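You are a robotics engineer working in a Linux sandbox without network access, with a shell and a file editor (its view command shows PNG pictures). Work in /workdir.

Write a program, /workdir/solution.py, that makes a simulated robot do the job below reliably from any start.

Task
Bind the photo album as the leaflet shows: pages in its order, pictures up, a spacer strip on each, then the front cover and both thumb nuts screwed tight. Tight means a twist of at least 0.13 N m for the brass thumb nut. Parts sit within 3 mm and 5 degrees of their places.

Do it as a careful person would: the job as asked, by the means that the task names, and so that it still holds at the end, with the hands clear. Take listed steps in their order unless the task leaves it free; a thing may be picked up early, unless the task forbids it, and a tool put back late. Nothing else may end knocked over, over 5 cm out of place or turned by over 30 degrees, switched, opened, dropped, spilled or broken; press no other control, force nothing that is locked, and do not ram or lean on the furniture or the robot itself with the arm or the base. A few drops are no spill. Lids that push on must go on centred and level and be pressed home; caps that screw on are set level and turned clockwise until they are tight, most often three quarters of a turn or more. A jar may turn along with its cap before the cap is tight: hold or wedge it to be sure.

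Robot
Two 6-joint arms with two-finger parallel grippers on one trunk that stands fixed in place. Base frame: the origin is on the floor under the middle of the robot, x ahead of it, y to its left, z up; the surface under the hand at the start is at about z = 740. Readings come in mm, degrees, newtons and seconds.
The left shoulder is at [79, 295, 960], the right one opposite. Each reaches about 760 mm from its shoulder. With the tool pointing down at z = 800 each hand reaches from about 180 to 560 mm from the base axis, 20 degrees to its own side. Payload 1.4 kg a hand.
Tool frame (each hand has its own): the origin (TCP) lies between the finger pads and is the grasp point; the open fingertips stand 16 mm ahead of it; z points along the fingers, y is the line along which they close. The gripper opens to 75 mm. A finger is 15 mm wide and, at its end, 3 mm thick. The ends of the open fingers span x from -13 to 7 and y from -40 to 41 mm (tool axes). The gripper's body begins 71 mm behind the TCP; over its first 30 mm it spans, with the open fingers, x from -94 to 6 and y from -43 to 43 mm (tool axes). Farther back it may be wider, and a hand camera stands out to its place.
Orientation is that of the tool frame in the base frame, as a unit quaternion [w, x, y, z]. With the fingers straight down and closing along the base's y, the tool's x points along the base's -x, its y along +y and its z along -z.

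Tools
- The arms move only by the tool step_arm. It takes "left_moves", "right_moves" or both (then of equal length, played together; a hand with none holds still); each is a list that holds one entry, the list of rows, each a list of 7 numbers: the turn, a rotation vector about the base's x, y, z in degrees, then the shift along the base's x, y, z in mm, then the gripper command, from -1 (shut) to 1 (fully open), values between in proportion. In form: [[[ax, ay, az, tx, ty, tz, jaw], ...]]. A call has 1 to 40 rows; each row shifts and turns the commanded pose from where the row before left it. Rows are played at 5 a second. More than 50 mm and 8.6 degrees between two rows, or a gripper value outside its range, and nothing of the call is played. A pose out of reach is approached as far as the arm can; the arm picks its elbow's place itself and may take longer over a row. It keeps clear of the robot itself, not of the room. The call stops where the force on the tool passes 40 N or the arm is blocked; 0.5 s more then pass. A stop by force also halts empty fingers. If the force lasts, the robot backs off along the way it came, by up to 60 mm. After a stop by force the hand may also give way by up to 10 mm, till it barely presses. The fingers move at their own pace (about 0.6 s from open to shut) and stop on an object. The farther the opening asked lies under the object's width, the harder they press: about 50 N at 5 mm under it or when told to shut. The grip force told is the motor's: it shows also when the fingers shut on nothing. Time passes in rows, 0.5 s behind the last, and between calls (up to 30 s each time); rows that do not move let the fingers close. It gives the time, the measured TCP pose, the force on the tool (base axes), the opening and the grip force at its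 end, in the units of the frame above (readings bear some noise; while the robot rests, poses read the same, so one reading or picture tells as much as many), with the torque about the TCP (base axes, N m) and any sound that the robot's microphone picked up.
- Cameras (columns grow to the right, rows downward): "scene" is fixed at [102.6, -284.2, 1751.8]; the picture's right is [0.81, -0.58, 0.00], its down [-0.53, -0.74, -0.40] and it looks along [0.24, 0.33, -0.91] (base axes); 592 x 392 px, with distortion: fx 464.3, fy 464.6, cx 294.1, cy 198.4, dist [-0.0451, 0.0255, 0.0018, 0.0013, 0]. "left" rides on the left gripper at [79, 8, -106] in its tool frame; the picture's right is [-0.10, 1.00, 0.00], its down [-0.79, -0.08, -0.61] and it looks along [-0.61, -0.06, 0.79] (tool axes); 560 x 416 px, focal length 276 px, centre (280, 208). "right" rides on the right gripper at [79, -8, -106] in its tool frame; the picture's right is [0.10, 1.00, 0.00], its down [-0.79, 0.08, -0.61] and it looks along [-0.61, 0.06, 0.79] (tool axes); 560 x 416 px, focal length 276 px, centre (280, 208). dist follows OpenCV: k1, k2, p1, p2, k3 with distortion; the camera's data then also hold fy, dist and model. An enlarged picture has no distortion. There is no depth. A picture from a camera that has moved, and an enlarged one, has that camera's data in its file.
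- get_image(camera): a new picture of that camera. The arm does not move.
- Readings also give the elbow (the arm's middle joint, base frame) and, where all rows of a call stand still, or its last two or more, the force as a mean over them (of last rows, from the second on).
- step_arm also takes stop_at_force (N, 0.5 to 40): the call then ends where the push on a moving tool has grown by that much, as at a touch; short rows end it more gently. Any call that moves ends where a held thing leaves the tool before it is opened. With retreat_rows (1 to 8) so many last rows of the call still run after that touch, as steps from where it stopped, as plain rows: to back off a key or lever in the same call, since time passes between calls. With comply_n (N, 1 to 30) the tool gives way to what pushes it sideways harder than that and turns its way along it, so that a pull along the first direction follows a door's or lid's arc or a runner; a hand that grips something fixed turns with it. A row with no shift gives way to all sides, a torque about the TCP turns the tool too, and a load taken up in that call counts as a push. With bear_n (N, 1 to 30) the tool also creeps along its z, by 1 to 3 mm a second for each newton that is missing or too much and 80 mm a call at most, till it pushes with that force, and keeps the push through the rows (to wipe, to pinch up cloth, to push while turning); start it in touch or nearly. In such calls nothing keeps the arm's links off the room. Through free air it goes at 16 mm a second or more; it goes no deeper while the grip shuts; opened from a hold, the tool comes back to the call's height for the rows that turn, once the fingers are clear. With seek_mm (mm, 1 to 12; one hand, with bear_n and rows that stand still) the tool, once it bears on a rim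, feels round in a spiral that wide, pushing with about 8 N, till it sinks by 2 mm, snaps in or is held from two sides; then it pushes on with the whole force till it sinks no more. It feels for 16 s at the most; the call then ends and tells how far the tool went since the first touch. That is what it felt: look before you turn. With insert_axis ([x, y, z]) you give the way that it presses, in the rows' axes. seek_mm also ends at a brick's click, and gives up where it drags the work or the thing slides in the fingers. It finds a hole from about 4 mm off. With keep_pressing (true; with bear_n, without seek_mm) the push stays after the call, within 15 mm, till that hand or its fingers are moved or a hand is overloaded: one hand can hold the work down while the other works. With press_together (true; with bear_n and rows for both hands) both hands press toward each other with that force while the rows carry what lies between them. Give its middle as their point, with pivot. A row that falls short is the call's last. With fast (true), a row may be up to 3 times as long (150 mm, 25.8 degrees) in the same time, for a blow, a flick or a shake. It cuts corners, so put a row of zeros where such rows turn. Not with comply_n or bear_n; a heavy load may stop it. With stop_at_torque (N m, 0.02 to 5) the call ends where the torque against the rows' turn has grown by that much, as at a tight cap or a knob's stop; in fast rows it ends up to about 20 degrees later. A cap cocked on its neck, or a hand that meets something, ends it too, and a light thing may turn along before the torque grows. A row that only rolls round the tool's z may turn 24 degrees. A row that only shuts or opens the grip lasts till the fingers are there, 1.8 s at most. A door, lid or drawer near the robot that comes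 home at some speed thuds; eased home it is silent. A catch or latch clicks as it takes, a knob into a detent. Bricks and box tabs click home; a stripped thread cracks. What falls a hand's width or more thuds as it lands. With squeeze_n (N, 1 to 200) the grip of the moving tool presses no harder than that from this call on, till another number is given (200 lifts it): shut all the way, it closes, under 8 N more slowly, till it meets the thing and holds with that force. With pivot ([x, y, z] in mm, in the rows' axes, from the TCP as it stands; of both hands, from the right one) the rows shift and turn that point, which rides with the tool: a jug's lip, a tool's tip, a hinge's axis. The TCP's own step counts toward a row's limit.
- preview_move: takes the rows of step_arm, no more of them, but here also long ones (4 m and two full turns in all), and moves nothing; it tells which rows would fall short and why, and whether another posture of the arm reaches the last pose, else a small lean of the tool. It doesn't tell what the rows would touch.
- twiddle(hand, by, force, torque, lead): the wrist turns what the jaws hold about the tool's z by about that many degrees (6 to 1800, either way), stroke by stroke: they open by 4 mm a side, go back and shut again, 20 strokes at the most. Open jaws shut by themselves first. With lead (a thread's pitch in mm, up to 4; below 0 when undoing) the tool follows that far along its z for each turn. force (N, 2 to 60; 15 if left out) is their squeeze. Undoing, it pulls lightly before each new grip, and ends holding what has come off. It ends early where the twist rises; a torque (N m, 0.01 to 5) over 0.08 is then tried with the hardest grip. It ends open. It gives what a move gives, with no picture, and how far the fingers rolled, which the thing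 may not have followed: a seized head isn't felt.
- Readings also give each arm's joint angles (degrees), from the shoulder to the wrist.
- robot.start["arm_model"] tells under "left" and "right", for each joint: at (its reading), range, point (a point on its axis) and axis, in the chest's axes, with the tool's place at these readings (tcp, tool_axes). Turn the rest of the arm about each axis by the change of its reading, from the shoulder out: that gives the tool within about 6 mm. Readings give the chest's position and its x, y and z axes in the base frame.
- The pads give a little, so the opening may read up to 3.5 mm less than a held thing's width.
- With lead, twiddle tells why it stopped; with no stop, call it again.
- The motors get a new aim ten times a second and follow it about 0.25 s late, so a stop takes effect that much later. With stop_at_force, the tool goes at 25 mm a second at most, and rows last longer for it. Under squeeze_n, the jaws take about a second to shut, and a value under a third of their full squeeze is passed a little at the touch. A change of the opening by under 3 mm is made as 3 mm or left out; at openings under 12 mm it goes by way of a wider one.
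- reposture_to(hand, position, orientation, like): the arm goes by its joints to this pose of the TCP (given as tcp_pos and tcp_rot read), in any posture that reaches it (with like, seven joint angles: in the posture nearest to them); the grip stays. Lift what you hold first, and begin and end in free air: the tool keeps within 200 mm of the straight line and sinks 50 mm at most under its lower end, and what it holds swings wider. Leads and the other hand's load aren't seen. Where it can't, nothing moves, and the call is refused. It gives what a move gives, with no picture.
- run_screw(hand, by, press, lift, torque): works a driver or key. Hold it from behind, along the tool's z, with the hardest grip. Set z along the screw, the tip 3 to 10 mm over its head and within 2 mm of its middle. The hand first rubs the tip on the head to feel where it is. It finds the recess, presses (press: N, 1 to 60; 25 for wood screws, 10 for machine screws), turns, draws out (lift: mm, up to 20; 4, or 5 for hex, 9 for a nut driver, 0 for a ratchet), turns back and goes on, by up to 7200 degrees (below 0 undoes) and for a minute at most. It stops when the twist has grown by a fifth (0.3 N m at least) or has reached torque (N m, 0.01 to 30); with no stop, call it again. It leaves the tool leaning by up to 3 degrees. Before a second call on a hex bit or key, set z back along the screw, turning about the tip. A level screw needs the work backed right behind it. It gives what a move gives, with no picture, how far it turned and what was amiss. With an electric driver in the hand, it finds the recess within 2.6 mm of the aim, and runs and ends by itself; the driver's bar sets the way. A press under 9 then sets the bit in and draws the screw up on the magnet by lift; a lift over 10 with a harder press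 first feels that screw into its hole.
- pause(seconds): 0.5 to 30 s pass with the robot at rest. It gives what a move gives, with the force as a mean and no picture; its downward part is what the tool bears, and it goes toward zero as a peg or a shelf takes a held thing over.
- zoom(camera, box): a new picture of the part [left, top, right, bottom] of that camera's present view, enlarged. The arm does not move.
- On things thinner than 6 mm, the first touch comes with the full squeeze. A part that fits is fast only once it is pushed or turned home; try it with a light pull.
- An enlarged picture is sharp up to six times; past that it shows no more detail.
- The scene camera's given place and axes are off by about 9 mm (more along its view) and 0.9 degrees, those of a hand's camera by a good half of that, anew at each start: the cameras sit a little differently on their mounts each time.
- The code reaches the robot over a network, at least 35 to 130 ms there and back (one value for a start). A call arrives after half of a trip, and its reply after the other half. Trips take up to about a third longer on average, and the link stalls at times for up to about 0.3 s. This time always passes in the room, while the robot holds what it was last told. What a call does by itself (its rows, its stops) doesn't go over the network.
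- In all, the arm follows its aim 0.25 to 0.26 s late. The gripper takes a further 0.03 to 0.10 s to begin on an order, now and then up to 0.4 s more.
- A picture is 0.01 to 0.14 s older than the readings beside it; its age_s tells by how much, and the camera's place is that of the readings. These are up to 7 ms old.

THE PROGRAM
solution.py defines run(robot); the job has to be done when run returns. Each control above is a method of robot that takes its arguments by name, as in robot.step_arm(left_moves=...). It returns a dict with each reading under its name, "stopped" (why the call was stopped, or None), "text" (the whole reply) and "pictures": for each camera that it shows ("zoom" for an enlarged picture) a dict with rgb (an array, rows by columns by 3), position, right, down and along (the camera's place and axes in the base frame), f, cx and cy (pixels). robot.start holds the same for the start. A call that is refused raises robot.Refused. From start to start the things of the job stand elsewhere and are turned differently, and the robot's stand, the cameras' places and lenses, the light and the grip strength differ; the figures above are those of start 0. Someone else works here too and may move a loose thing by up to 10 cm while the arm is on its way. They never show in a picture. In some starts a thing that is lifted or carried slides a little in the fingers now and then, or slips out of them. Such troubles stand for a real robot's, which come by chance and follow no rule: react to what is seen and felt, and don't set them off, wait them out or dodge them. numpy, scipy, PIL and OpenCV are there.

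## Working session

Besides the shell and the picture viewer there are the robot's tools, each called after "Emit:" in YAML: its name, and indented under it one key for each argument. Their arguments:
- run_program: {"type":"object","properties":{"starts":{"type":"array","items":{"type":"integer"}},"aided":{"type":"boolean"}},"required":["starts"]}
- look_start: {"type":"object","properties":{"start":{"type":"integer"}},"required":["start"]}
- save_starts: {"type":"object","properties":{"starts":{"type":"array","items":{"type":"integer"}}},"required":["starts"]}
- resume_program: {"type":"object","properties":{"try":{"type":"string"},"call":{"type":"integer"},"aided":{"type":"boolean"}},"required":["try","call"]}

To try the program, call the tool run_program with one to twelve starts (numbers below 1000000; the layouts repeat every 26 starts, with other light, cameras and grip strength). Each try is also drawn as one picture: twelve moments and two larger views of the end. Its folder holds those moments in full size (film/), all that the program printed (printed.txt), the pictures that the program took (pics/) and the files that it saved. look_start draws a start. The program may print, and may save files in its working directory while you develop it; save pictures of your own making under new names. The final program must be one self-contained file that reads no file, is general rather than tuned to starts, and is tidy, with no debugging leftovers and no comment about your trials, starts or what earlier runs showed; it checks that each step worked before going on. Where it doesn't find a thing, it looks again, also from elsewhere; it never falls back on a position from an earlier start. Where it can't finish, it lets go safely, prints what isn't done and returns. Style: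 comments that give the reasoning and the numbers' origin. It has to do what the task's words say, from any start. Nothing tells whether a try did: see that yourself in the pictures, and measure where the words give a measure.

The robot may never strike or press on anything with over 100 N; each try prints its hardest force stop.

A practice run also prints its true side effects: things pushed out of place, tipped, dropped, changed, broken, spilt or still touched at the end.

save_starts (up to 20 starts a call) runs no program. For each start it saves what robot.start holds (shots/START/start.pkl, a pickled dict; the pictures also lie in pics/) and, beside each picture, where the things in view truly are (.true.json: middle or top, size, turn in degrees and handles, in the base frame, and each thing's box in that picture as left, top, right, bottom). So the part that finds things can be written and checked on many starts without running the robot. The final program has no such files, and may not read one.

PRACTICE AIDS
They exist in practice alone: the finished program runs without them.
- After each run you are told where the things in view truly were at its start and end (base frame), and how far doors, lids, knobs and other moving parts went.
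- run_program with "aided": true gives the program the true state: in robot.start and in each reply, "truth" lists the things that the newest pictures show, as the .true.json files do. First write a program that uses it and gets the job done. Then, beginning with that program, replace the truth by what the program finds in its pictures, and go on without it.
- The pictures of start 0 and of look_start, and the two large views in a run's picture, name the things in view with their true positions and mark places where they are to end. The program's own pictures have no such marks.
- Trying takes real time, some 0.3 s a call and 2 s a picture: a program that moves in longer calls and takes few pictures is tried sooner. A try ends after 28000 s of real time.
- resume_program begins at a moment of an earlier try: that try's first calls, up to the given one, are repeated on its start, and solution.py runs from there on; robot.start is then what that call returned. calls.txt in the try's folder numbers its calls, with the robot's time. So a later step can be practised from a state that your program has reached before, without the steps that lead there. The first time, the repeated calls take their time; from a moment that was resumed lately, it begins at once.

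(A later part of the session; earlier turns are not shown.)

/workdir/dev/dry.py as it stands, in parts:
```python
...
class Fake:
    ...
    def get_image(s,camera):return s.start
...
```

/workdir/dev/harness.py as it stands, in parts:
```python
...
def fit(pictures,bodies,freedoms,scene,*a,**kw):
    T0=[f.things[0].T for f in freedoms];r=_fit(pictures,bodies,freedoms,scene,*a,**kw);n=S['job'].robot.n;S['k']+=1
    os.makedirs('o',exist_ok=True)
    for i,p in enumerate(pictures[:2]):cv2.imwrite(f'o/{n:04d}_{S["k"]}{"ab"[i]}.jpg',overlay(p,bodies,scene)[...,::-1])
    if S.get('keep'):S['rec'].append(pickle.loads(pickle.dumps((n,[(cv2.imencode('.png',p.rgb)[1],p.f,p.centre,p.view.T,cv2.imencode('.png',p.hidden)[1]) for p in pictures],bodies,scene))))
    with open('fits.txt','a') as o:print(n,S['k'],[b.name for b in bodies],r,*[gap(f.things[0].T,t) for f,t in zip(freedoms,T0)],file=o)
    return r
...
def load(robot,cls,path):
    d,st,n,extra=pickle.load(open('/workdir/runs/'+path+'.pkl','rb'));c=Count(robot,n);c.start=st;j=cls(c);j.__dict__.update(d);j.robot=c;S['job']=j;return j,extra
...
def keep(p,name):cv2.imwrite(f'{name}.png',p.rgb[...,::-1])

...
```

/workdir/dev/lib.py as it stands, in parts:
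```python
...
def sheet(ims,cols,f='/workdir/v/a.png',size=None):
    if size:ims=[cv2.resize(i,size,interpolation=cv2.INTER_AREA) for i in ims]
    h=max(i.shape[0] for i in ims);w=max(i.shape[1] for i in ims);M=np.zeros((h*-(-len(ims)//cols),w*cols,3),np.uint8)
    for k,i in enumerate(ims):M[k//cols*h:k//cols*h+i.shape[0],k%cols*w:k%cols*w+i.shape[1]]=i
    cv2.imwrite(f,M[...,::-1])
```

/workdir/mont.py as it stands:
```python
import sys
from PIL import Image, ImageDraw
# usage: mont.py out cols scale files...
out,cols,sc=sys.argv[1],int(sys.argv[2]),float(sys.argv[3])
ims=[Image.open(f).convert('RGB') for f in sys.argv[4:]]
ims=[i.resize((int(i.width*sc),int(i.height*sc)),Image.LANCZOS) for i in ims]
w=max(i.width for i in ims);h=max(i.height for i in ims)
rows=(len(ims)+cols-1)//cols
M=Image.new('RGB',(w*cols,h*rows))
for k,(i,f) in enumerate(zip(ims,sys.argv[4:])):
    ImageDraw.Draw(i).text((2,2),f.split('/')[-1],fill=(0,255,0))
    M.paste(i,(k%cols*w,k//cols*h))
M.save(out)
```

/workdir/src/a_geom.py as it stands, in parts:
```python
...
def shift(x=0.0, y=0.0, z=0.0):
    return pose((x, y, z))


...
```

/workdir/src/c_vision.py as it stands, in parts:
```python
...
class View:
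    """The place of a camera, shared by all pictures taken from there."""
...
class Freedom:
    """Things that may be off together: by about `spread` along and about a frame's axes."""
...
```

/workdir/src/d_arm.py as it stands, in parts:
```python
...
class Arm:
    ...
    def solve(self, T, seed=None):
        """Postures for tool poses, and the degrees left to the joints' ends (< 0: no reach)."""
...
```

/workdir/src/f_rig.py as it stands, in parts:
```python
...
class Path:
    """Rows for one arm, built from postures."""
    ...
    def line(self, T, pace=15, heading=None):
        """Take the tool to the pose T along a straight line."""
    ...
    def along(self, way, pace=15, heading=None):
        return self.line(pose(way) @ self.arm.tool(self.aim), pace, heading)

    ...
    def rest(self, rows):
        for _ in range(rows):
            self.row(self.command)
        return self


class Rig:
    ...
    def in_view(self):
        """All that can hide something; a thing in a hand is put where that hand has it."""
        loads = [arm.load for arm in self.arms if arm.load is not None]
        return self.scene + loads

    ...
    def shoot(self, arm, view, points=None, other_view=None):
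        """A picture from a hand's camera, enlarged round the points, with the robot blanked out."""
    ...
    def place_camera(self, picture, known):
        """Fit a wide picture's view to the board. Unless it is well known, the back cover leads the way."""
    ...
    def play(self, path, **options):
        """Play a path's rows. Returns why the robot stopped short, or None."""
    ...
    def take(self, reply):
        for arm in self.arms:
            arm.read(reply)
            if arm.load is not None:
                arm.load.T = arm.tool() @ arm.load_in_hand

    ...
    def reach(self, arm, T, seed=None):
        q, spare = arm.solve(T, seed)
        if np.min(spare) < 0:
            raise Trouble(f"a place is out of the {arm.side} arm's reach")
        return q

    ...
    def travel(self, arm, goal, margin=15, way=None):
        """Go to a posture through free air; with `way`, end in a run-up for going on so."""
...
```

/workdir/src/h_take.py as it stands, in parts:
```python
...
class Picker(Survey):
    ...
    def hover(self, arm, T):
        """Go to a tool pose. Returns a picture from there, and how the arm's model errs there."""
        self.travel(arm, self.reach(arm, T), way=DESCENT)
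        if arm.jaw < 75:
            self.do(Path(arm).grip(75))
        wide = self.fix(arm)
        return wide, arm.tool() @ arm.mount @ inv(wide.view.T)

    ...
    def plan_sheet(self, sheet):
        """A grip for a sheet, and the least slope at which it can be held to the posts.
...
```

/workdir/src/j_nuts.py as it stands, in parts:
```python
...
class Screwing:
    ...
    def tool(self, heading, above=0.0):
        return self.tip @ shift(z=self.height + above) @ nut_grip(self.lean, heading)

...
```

View /workdir/v/a.png

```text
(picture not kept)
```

```bash
cd /workdir; sed -n '50,56p' runs/034_start51/calls.txt | tr '\n' ';'; cat > solution.py <<'E'
import sys; sys.path.insert(0,'/workdir/dev')
from harness import *
@guarded
def run(robot):
    j,x=load(robot,Binder,'034_start51/0');sheet=j.sheets['pink'];arm=j.right
    grip,slope=j.plan_sheet(sheet);print(grip,slope,sheet.T)
    wide,error=j.hover(arm,shift(z=52)@sheet.T@grip)
    lib.fit([wide],[sheet],[Freedom(sheet,IN_RACK)],j.in_view());print(sheet.T,gap(error@sheet.T,sheet.T))
    def st(n):
        t=[t for t in j.robot.get_image(camera='scene')['truth'] if 'pink' in t['name']][0]
        print(n,gap(arm.tool(),error@sheet.T@grip),arm.posture-arm.aim,arm.force,arm.torque,arm.opening,t['centre'],t.get('yaw'),t.get('tilt'))
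        p=j.shoot(arm,View(arm.tool()@arm.mount));print('   ',j.place_camera(p,True),gap(p.view.T@inv(arm.mount),sheet.T@grip));keep(p,n)
    j.do(Path(arm).grip(35).line(error@sheet.T@grip,10));st('a');print(arm.posture)
    j.do(Path(arm).grip(0).rest(4),squeeze_n=30);st('b')
    for k in range(6):
        print(j.play(Path(arm).along(-4*sheet.T[:3,1],2)));st(f'c{k}')
E
```

```text
50 96.1 s zoom;51 106.1 s step_arm;52 108.5 s step_arm;53 108.8 s get_image;54 112.9 s step_arm;55 115.9 s step_arm;56 119.7 s step_arm;
```

Emit:
resume_program:
  try: "034_start51"
  call: 50
  aided: true

```text
start 51: the program ran to its end; ended at 128 s after 27 calls; force stops 0; side effects: album pink is still touched; picture: runs/035_start51/film.png
truly, at the start (base frame, mm): pink album page middle [580.0, -165.0, 826.0], turned 90.0 degrees; brown spacer strip middle [555.0, 350.0, 760.0], turned -90.0 degrees; yellow album page middle [430.0, -96.0, 826.0], turned 90.0 degrees; brown spacer strip middle [555.0, 290.0, 760.0], turned -90.0 degrees; green album page middle [580.0, -235.0, 826.0], turned 90.0 degrees; brown spacer strip middle [555.0, 230.0, 760.0], turned -90.0 degrees; orange album page middle [580.0, -95.0, 826.0], turned 90.0 degrees; brown spacer strip middle [420.0, 355.0, 760.0], turned -90.0 degrees; purple album page middle [430.0, -166.0, 826.0], turned 90.0 degrees; brown spacer strip middle [420.0, 300.0, 760.0], turned -90.0 degrees; album front cover middle [430.0, -240.0, 826.0], turned -50.0 degrees; brass thumb nut middle [405.0, 235.0, 752.0], turned 90.0 degrees; brass thumb nut middle [405.0, 175.0, 752.0], turned 90.0 degrees; keepsake box middle [515.0, -685.0, 755.0], turned -90.0 degrees; folded red t-shirt middle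 [551.0, -687.0, 775.0], turned -89.0 degrees; toy cube middle [377.0, -785.0, 761.0], turned -78.0 degrees
truly, at the end (base frame, mm): pink album page middle [580.0, -164.0, 827.0], turned 82.0 degrees; brown spacer strip middle [555.0, 350.0, 760.0], turned -90.0 degrees; yellow album page middle [430.0, -95.0, 826.0], turned 90.0 degrees; brown spacer strip middle [555.0, 290.0, 760.0], turned -90.0 degrees; green album page middle [580.0, -235.0, 826.0], turned 90.0 degrees; brown spacer strip middle [555.0, 230.0, 760.0], turned -90.0 degrees; orange album page middle [580.0, -95.0, 826.0], turned 90.0 degrees; brown spacer strip middle [420.0, 355.0, 760.0], turned -90.0 degrees; purple album page middle [430.0, -165.0, 826.0], turned 90.0 degrees; brown spacer strip middle [420.0, 300.0, 760.0], turned -90.0 degrees; album front cover middle [430.0, -240.0, 826.0], turned 142.0 degrees; brass thumb nut middle [405.0, 235.0, 752.0], turned 90.0 degrees; brass thumb nut middle [405.0, 175.0, 752.0], turned 90.0 degrees; bookbinding project board middle [505.0, 50.0, 762.0], turned -90.0 degrees; album back cover middle [535.0, 95.0, 802.0], turned -90.0 degrees; photo album leaflet middle [818.0, 24.0, 873.0], turned -100.0 degrees
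```

```bash
cd /workdir; r=$(ls runs | tail -1); echo $r; dev/L $r; python mont.py v/a.png 3 0.9 runs/$r/{a,b,c3}.png
```

```text
035_start51
[[-.96 . .28 -20.]
 [.28 . .96 -122.]
 [-. 1. -. 2.]
 [. . . 1.]] 27 [[1. . . 45.12]
 [-. -.05 1. -265.77]
 [. -1. -.05 762.01]
 [. . . 1.]]
[[1. . -. 45.55]
 [. -.05 1. -265.82]
 [. -1. -.05 762.02]
 [. . . 1.]] [4.11 2.07 3.88 -.03 -.1 .29]
a [-.59 -.51 6.22 -.44 -.24 .18] [.13 -.3 -.82 1. .46 -.17] [7.2 2.4 .7] [-.02 .02 -.03] 35.0 [580.0, -165.0, 826.0] 90.0 93
 True [3.15 1.76 8.91 -.55 -.57 .09]
[16.02 56.91 41.58 67.16 97.53 14.51]
b [1.21 1.37 14.52 .29 -1.18 .09] [.13 -1. -1.32 1.11 .06 .03] [1.7 1.1 1.8] [.11 .04 -.09] 3.5 [580.0, -164.0, 826.0] 91.0 94
 True [5.43 3.59 18.05 .26 -1.6 -.]
None
c0 [.56 1.18 13.12 .24 -.99 .09] [.11 -1.2 .26 -.08 .06 .01] [-5.3 -2. .1] [.15 . -.03] 3.5 [580.0, -164.0, 826.0] 90.0 94
 True [5.41 3.56 18.14 .24 -1.6 -.03]
None
c1 [1.66 1.51 13.94 .21 -.9 .09] [.09 -.64 -.08 -.21 .05 -.01] [-7.7 -3. -.5] [.17 -.15 -.12] 3.5 [580.0, -164.0, 826.0] 87.0 94
 True [5.87 3.58 18.3 .17 -1.39 -.04]
None
c2 [2.07 1.62 15.02 .18 -.81 .09] [.07 -.43 .19 -.59 .05 -.04] [-5.1 -2.9 -.2] [.2 -.08 -.1] 3.5 [580.0, -164.0, 826.0] 86.0 94
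 True [6.02 3.56 18.55 .14 -1.29 -.06]
None
c3 [3. 1.98 15.39 .15 -.62 -.01] [.04 .22 -.22 -.63 .04 .04] [-5. -2.2 -1.4] [.14 -.17 -.07] 3.5 [580.0, -164.0, 826.0] 83.0 94
 True [6.57 3.57 18.89 .1 -1.06 -.06]
None
c4 [3.76 2.12 16.95 .12 -.62 .09] [.02 .39 .02 -1.04 .04 -.08] [-4.4 -2.5 -2.8] [.19 -.18 -.03] 3.5 [580.0, -164.0, 827.0] 82.0 94
 True [6.53 3.57 19.45 .05 -.95 -.09]
None
c5 [4.4 2.38 18.07 .12 -.53 -.01] [. .66 .15 -1.35 .03 .] [-3.1 -1. -3.] [.16 -.13 -.06] 3.5 [580.0, -164.0, 827.0] 82.0 94
 True [6.59 3.63 20.02 .02 -.87 -.1]
```

View /workdir/v/a.png

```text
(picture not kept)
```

```bash
cd /workdir; cat > solution.py <<'E'
import sys; sys.path.insert(0,'/workdir/dev')
from harness import *
@guarded
def run(robot):
    j,x=load(robot,Binder,'034_start51/0');sheet=j.sheets['pink'];arm=j.right
    grip,slope=j.plan_sheet(sheet)
    raw=Arm(j.robot.start,'right')
    def tr(name,n=10):
        print(name,'heading',arm.heading,'droop',arm.droop);qc=raw.solve(arm.command,arm.angles)[0]
        for k in range(n):
            r=j.robot.last;print('  ',r['time'],arm.angles-qc,gap(arm.reading,arm.command)[:3],arm.force)
            if k>5:time.sleep(.5)
            j.take(j.robot.get_image(camera='right'))
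    j.travel(arm,j.reach(arm,shift(z=52)@sheet.T@grip),way=DESCENT);tr('hover')
    j.do(Path(arm).grip(35).line(sheet.T@grip,10));tr('down',12)
    j.do(Path(arm).along((0,0,30),2));tr('up slow',8)
    j.do(Path(arm).along((0,0,-30),2));tr('down slow',8)
E
```

```text
(no output)
```

Emit:
resume_program:
  try: "034_start51"
  call: 50
  aided: true

```text
start 51: the program ran to its end; ended at 108 s after 3 calls; force stops 0; side effects: none; picture: runs/036_start51/film.png
truly, at the start (base frame, mm): pink album page middle [580.0, -165.0, 826.0], turned 90.0 degrees; brown spacer strip middle [555.0, 350.0, 760.0], turned -90.0 degrees; yellow album page middle [430.0, -96.0, 826.0], turned 90.0 degrees; brown spacer strip middle [555.0, 290.0, 760.0], turned -90.0 degrees; green album page middle [580.0, -235.0, 826.0], turned 90.0 degrees; brown spacer strip middle [555.0, 230.0, 760.0], turned -90.0 degrees; orange album page middle [580.0, -95.0, 826.0], turned 90.0 degrees; brown spacer strip middle [420.0, 355.0, 760.0], turned -90.0 degrees; purple album page middle [430.0, -166.0, 826.0], turned 90.0 degrees; brown spacer strip middle [420.0, 300.0, 760.0], turned -90.0 degrees; album front cover middle [430.0, -240.0, 826.0], turned -50.0 degrees; brass thumb nut middle [405.0, 235.0, 752.0], turned 90.0 degrees; brass thumb nut middle [405.0, 175.0, 752.0], turned 90.0 degrees; keepsake box middle [515.0, -685.0, 755.0], turned -90.0 degrees; folded red t-shirt middle [551.0, -687.0, 775.0], turned -89.0 degrees; toy cube middle [377.0, -785.0, 761.0], turned -78.0 degrees
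truly, at the end (base frame, mm): pink album page middle [580.0, -165.0, 826.0], turned 90.0 degrees; brown spacer strip middle [555.0, 350.0, 760.0], turned -90.0 degrees; yellow album page middle [430.0, -96.0, 826.0], turned 90.0 degrees; brown spacer strip middle [555.0, 290.0, 760.0], turned -90.0 degrees; green album page middle [580.0, -235.0, 826.0], turned 90.0 degrees; brown spacer strip middle [555.0, 230.0, 760.0], turned -90.0 degrees; orange album page middle [580.0, -95.0, 826.0], turned 90.0 degrees; brown spacer strip middle [420.0, 355.0, 760.0], turned -90.0 degrees; purple album page middle [430.0, -166.0, 826.0], turned 90.0 degrees; brown spacer strip middle [420.0, 300.0, 760.0], turned -90.0 degrees; album front cover middle [430.0, -240.0, 826.0], turned -50.0 degrees; brass thumb nut middle [405.0, 235.0, 752.0], turned 90.0 degrees; bookbinding project board middle [505.0, 50.0, 762.0], turned -90.0 degrees; album back cover middle [535.0, 95.0, 802.0], turned -90.0 degrees; photo album leaflet middle [818.0, 24.0, 873.0], turned -100.0 degrees
FAILED KeyError('left_tcp_rot')
```

```bash
cd /workdir; r=$(ls runs | tail -1); echo $r; dev/L $r
```

```text
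036_start51
hover heading [1 -1 1 -1 1 1] droop [.14 .91 1. -1. -.09 .11]
 107.7 [-.04 1.56 1.3 -3.42 -.42 -.24] [9. 2.7 -18.2] [-20.5 -6.4 -9.6]
Traceback (most recent call last):
 File "/workdir/dev/harness.py", line 44, in run
 with contextlib.redirect_stdout(o):f(robot)
 ~^^^^^^^
 File "solution.py", line 14, in run
 j.travel(arm,j.reach(arm,shift(z=52)@sheet.T@grip),way=DESCENT);tr('hover')
 ~~^^^^^^^^^
 File "solution.py", line 13, in tr
 j.take(j.robot.get_image(camera='right'))
 ~~~~~~^^^^^^^^^^^^^^^^^^^^^^^^^^^^^^^^^^^
 File "/workdir/src/f_rig.py", line 257, in take
 arm.read(reply)
 ~~~~~~~~^^^^^^^
 File "/workdir/src/d_arm.py", line 48, in read
 w, x, y, z = reply[self.side + "_tcp_rot"]
 ~~~~~^^^^^^^^^^^^^^^^^^^^^^^^
KeyError: 'left_tcp_rot'
```

```bash
cd /workdir; cat > solution.py <<'E'
import sys; sys.path.insert(0,'/workdir/dev')
from harness import *
@guarded
def run(robot):
    j,x=load(robot,Binder,'034_start51/0');sheet=j.sheets['pink'];arm=j.right
    grip,slope=j.plan_sheet(sheet)
    raw=Arm(j.robot.start,'right');pl=j.play
    def play(p,**k):
        r=pl(p,**k);print(len(p.rows),[np.array(x[3:6]).round().astype(int).tolist() for x in p.rows[-16:]],j.robot.last['text'][:200].split('time')[0]);return r
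    j.play=play
    def tr(name,n=5):
        print(name,'heading',arm.heading,'droop',arm.droop,arm.angles);qc=raw.solve(arm.command,arm.angles)[0]
        for k in range(n):
            r=j.robot.last;print('  ',r['time'],arm.angles-qc,gap(arm.reading,arm.command)[:3],arm.force)
            j.take(j.robot.pause(seconds=.5))
    j.travel(arm,j.reach(arm,shift(z=52)@sheet.T@grip),way=DESCENT);tr('hover')
    j.do(Path(arm).grip(35).line(sheet.T@grip,10));tr('down')
    j.do(Path(arm).along((0,0,30),2));tr('up slow',3)
    j.do(Path(arm).along((0,0,-30),2));tr('down slow',3)
    print(list(j.robot.get_image(camera='right')))
E
```

```text
(no output)
```

Emit:
resume_program:
  try: "034_start51"
  call: 50
  aided: true

```text
start 51: the program ran to its end; ended at 105 s after 1 calls; force stops 1, the hardest at 40 N; side effects: none; picture: runs/037_start51/film.png
truly, at the start (base frame, mm): pink album page middle [580.0, -165.0, 826.0], turned 90.0 degrees; brown spacer strip middle [555.0, 350.0, 760.0], turned -90.0 degrees; yellow album page middle [430.0, -96.0, 826.0], turned 90.0 degrees; brown spacer strip middle [555.0, 290.0, 760.0], turned -90.0 degrees; green album page middle [580.0, -235.0, 826.0], turned 90.0 degrees; brown spacer strip middle [555.0, 230.0, 760.0], turned -90.0 degrees; orange album page middle [580.0, -95.0, 826.0], turned 90.0 degrees; brown spacer strip middle [420.0, 355.0, 760.0], turned -90.0 degrees; purple album page middle [430.0, -166.0, 826.0], turned 90.0 degrees; brown spacer strip middle [420.0, 300.0, 760.0], turned -90.0 degrees; album front cover middle [430.0, -240.0, 826.0], turned -50.0 degrees; brass thumb nut middle [405.0, 235.0, 752.0], turned 90.0 degrees; brass thumb nut middle [405.0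, 175.0, 752.0], turned 90.0 degrees; keepsake box middle [515.0, -685.0, 755.0], turned -90.0 degrees; folded red t-shirt middle [551.0, -687.0, 775.0], turned -89.0 degrees; toy cube middle [377.0, -785.0, 761.0], turned -78.0 degrees
truly, at the end (base frame, mm): pink album page middle [580.0, -165.0, 826.0], turned 90.0 degrees; brown spacer strip middle [555.0, 350.0, 760.0], turned -90.0 degrees; yellow album page middle [430.0, -96.0, 826.0], turned 90.0 degrees; brown spacer strip middle [555.0, 290.0, 760.0], turned -90.0 degrees; green album page middle [580.0, -235.0, 826.0], turned 90.0 degrees; brown spacer strip middle [555.0, 230.0, 760.0], turned -90.0 degrees; orange album page middle [580.0, -95.0, 826.0], turned 90.0 degrees; brown spacer strip middle [420.0, 355.0, 760.0], turned -90.0 degrees; purple album page middle [430.0, -166.0, 826.0], turned 90.0 degrees; brown spacer strip middle [420.0, 300.0, 760.0], turned -90.0 degrees; album front cover middle [430.0, -240.0, 826.0], turned -50.0 degrees; brass thumb nut middle [405.0, 235.0, 752.0], turned 90.0 degrees; bookbinding project board middle [505.0, 50.0, 762.0], turned -90.0 degrees; album back cover middle [535.0, 95.0, 802.0], turned -90.0 degrees; photo album leaflet middle [818.0, 24.0, 873.0], turned -100.0 degrees
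FAILED Trouble('the right arm stopped: stopped in row 36 (right hand): the force on the tool passed its limit at 40 N (the readings are from after the stop); the commanded pose is now the measured one')
```

```bash
cd /workdir; r=$(ls runs | tail -1); echo $r; sed -E 's/ +/ /g; s/\[ /[/g; s/, / /g' runs/$r/log.txt | cut -c1-400
```

```text
037_start51
48 [[1 0 1] [1 0 1] [1 0 1] [1 0 1] [1 0 1] [1 0 1] [1 0 1] [1 0 1] [1 0 1] [0 0 1] [1 0 1] [1 0 1] [1 0 1] [1 0 1] [0 0 1] [0 0 0]] 
Traceback (most recent call last):
 File "/workdir/dev/harness.py" line 44 in run
 with contextlib.redirect_stdout(o):f(robot)
 ~^^^^^^^
 File "solution.py" line 16 in run
 j.travel(arm,j.reach(arm,shift(z=52)@sheet.T@grip),way=DESCENT);tr('hover')
 ~~~~~~~~^^^^^^^^^^^^^^^^^^^^^^^^^^^^^^^^^^^^^^^^^^^^^^^^^^^^^^^
 File "/workdir/src/f_rig.py" line 301 in travel
 self.do(path.rest(2) if way is None else path.run_up(goal way))
 ~~~~~~~^^^^^^^^^^^^^^^^^^^^^^^^^^^^^^^^^^^^^^^^^^^^^^^^^^^^^^^^^
 File "/workdir/src/f_rig.py" line 266 in do
 raise Trouble(f"the {arm.side} arm stopped: {stopped}")
lib.Trouble: the right arm stopped: stopped in row 36 (right hand): the force on the tool passed its limit at 40 N (the readings are from after the stop); the commanded pose is now the measured one
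```

```bash
cd /workdir; ls; wc -l src/*.py; ls dev; ls runs | tail -30
```

```text
dev
mont.py
pics
runs
shots
solution.py
src
start0
v
   79 src/a_geom.py
  126 src/b_kit.py
  232 src/c_vision.py
  179 src/d_arm.py
  112 src/e_find.py
  312 src/f_rig.py
  143 src/g_survey.py
  144 src/h_take.py
  188 src/i_stack.py
  207 src/j_nuts.py
 1722 total
L
R
S
__pycache__
ba.py
ba2.py
base.py
dry.py
ed.py
full.py
harness.py
kin.py
lib.py
meas.py
nutx.py
ortho.py
plot.py
t.py
vis0.py
028_start0
029_start27
029_start34
029_start45
029_start47
032_start27
032_start32
032_start36
032_start44
032_start45
032_start50
032_start52
032_start55
033_start27
033_start45
034_start27
034_start28
034_start31
034_start32
034_start36
034_start41
034_start44
034_start45
034_start50
034_start51
034_start52
034_start55
035_start51
036_start51
037_start51
```

```bash
cd /workdir; cat src/a_geom.py src/b_kit.py
```

```text
import itertools
from functools import partial

import cv2
import numpy as np
from numpy.linalg import inv
from scipy.optimize import differential_evolution, least_squares, linear_sum_assignment, linprog
from scipy.spatial.distance import cdist
from scipy.spatial.transform import Rotation


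# ---------------------------------------------------------------- rigid motions
# Poses are 4 x 4 matrices in mm; angles are in degrees throughout.

def pose(p=(0, 0, 0), R=None):
    T = np.eye(4)
    T[:3, 3] = p
    if R is not None:
        T[:3, :3] = R[:3, :3]
    return T


def shift(x=0.0, y=0.0, z=0.0):
    return pose((x, y, z))


def turn(x=0.0, y=0.0, z=0.0):
    """The turn by this rotation vector."""
    return pose(R=cv2.Rodrigues(np.radians(np.array([x, y, z], float)))[0])


def from_axes(p, axes):
    """A pose from three told axes, which are rounded and so not quite square."""
    return pose(p, Rotation.from_matrix(np.array(axes, float).T).as_matrix())


def motion(d):
    """The pose with shift d[:3] and rotation vector d[3:]."""
    return pose(d[:3], turn(*d[3:]))


def about(point, R):
    """The turn R about a point."""
    return pose(point - R[:3, :3] @ point, R)


def apply(T, X):
    return np.asarray(X, float) @ T[:3, :3].T + T[:3, 3]


def gap(A, B):
    """Shift and turn that lead from pose B to pose A (also for stacks of poses)."""
    R = A[..., :3, :3] @ np.swapaxes(B[..., :3, :3], -1, -2)
    return np.concatenate([A[..., :3, 3] - B[..., :3, 3],
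                           Rotation.from_matrix(R).as_rotvec(degrees=True)], -1)


def norm(v):
    return np.linalg.norm(v, axis=-1)


def unit(v):
    v = np.asarray(v, float)
    return v / np.maximum(norm(v), 1e-9)[..., None]


def tilt_of(T):
    return np.degrees(np.arccos(np.clip(T[2, 2], -1, 1)))


def heading_of(T):
    return np.degrees(np.arctan2(T[1, 0], T[0, 0]))


def corners(x, y, z):
    return np.array(list(itertools.product(x, y, z)), float)


DOWN = turn(y=180)      # the tool with its fingers straight down


# ---------------------------------------------------------------- the kit
# Sizes of the kit in mm, measured in enlarged pictures. Everything is reckoned in the
# board's frame: origin on the floor under the middle of the jig, y from the racks toward
# the posts, z up. Where the board and the loose parts are is found anew in the pictures.

TABLE_Z, MAT_Z, RAIL_Z, JIG_Z = 740.0, 747.0, 759.0, 782.0
POST_X, POST_RADIUS, POST_HEIGHT, HOLE_RADIUS = 33.2, 2.9, 37.0, 3.76
NUT_RADIUS, NUT_HEIGHT = 10.85, 11.0
SLOTS = list(itertools.product((45, -105), (-195, -265, -335)))     # x, y of the racks
RAILS = ((20, 105, 275), (-115, 190, 275))                          # x, from y, to y

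COLOURS = dict(wood=(215, 175, 120), mat=(135, 135, 135), blue=(75, 98, 145),
               brown=(115, 78, 53), white=(220, 216, 200), brass=(200, 160, 50),
               navy=(40, 55, 90), pink=(200, 125, 140), yellow=(190, 165, 42),
               green=(90, 150, 68), orange=(195, 103, 37), purple=(115, 78, 152))
GLARE = (255, 250, 200)             # brass that mirrors the lamp
PAGE_COLOURS = ("green", "orange", "pink", "purple", "yellow")

# Logarithms of R, G, B -> brightness and two hue values, which shade leaves nearly alone.
MIX = np.array([[0.3, 2, 1], [0.5, -2, 1], [0.2, 0, -2]], np.float32)


def tone(rgb):
    return np.log(np.asarray(rgb, np.float32) + 12) @ MIX


class Body:
    """A rigid thing of boxes and upright cylinders; holes go through its first box."""

    def __init__(self, name, T, colour="wood", thickness=0.0, width=None):
        self.name, self.T, self.colour, self.thickness = name, T, colour, thickness
        self.width = width or thickness         # between the fingers
        self.boxes, self.rods, self.holes, self.rings = [], [], [], []

    def box(self, x, y, z, colour=None):
        span = np.sort(np.array([x, y, z], float), axis=1).T
        self.boxes.append((span, tone(COLOURS[colour or self.colour])))
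        return self

    def punch(self):
        self.holes = [np.array([-POST_X, 0]), np.array([POST_X, 0])]
        self.rings = [(x, z, HOLE_RADIUS) for x in (-POST_X, POST_X) for z in (0, self.thickness)]
        return self

    def distance(self, X):
        """How far points are from the boxes round its pieces (< 0: inside)."""
        spans = np.array(self.spans())
        beyond = abs(apply(inv(self.T), X)[..., None, :] - spans.mean(1)) - np.ptp(spans, axis=1) / 2
        return (norm(np.maximum(beyond, 0)) + np.minimum(beyond.max(-1), 0)).min(-1)

    def spans(self):
        """Boxes round all its pieces."""
        return [span for span, _ in self.boxes] + [
            np.array([[x - r, -r, 0], [x + r, r, top]]) for x, top, r in self.rods]


def make_board():
    board = Body("board", np.eye(4)).box((-190, 130), (-385, 295), (TABLE_Z, 746))
    board.box((-185, 125), (-380, 290), (746, MAT_Z), "mat")
    board.box((-61, 61), (-83, 83), (MAT_Z, JIG_Z))
    for i, j in itertools.product((-1, 1), repeat=2):       # the jig's corner brackets
        board.box((53.5 * i, 60.4 * i), (59.4 * j, 75.5 * j), (JIG_Z, 785))
        board.box((37.4 * i, 60.4 * i), (75.5 * j, 82.4 * j), (JIG_Z, 785))
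    for (x, y0, y1), i in itertools.product(RAILS, (-1, 1)):
        board.box((x + 31 * i, x + 39 * i), (y0, y1), (MAT_Z, RAIL_Z))
    for x, y in SLOTS:
        board.box((x - 45, x + 45), (y - 14, y + 14), (MAT_Z, 751))
        for j in (-1, 1):
            board.box((x - 20, x + 20), (y + 1.5 * j, y + 9.5 * j), (751, 769))
    return board


# Sheets and strips have their origin on the underside, midway between the holes.

def make_sheet(colour, T):
    if colour == "navy":
        return Body("front cover", T, colour, 3).box((-53, 53), (-139, 11), (0, 3)).punch()
    page = Body(colour + " page", T, colour, 1.7).box((-53, 53), (-139, 11), (0, 1.7))
    return page.box((-45, 45), (-127, -18), (1.7, 4.6), "white").punch()


def make_spacer(T):
    return Body("spacer strip", T, "brown", 3, 20).box((-53, 53), (-10, 10), (0, 3)).punch()


def make_nut(T):
    nut = Body("thumb nut", T, "brass", NUT_HEIGHT, 2 * NUT_RADIUS)
    nut.rods = [(0, NUT_HEIGHT, NUT_RADIUS)]
    nut.rings = [(0, 0, NUT_RADIUS), (0, NUT_HEIGHT, NUT_RADIUS), (0, NUT_HEIGHT, 3.2)]
    return nut


def make_album():
    """The back cover in the jig; its origin is on its top, midway between the posts."""
    album = Body("back cover", shift(0, 64, JIG_Z + 3), "blue").box((-53, 53), (-139, 11), (-3, 0))
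    album.rods = [(x, POST_HEIGHT - 1, POST_RADIUS) for x in (-POST_X, POST_X)]
    album.rings = [(x, POST_HEIGHT, 2.1) for x in (-POST_X, POST_X)]    # the chamfered tips
    return album


def leaflet_pose(x, y, z, heading):
    """The leaflet leans back by 30 degrees on its stand; its origin is its lower edge's middle."""
    return shift(x, y, z) @ turn(z=heading) @ turn(y=30)


def make_leaflet(T):
    return Body("leaflet", T, "white").box((0, 3), (-210, 210), (0, 297))       # an A3 sheet


def make_trunk():
    """In the robot's frame: its plinth, 2 cm larger for the readings' error, its mast, and side limits."""
    trunk = Body("trunk", np.eye(4)).box((-300, 180), (-475, 475), (0, 864)).box((-300, 100), (-150, 150), (0, 1600))
    return trunk.box((-300, 900), (620, 900), (0, 1600)).box((-300, 900), (-900, -700), (0, 1600))


def hand_shape(opening):
    """Convex pieces of the hand in the tool's frame: the two fingers, the rail, the wrist."""
    pieces = [corners((-94, 6), (-43, 43), (-65, -82)), corners((-73, -15), (-29, 29), (-82, -195)),
              corners((-84, 2), (-opening / 2 - 5, opening / 2 + 5), (-58, -65))]
    sections = ((16, -6, 3), (-2, -21, 7), (-30, -41, 13), (-50, -70, 29), (-66, -86, 30))
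    for side, (near, far) in itertools.product((-1, 1), zip(sections, sections[1:])):
        pieces.append(np.vstack([corners((back, 5), side * (opening / 2 + np.array([0, thick])), [z])
                                 for z, back, thick in (near, far)]))
    return pieces
```

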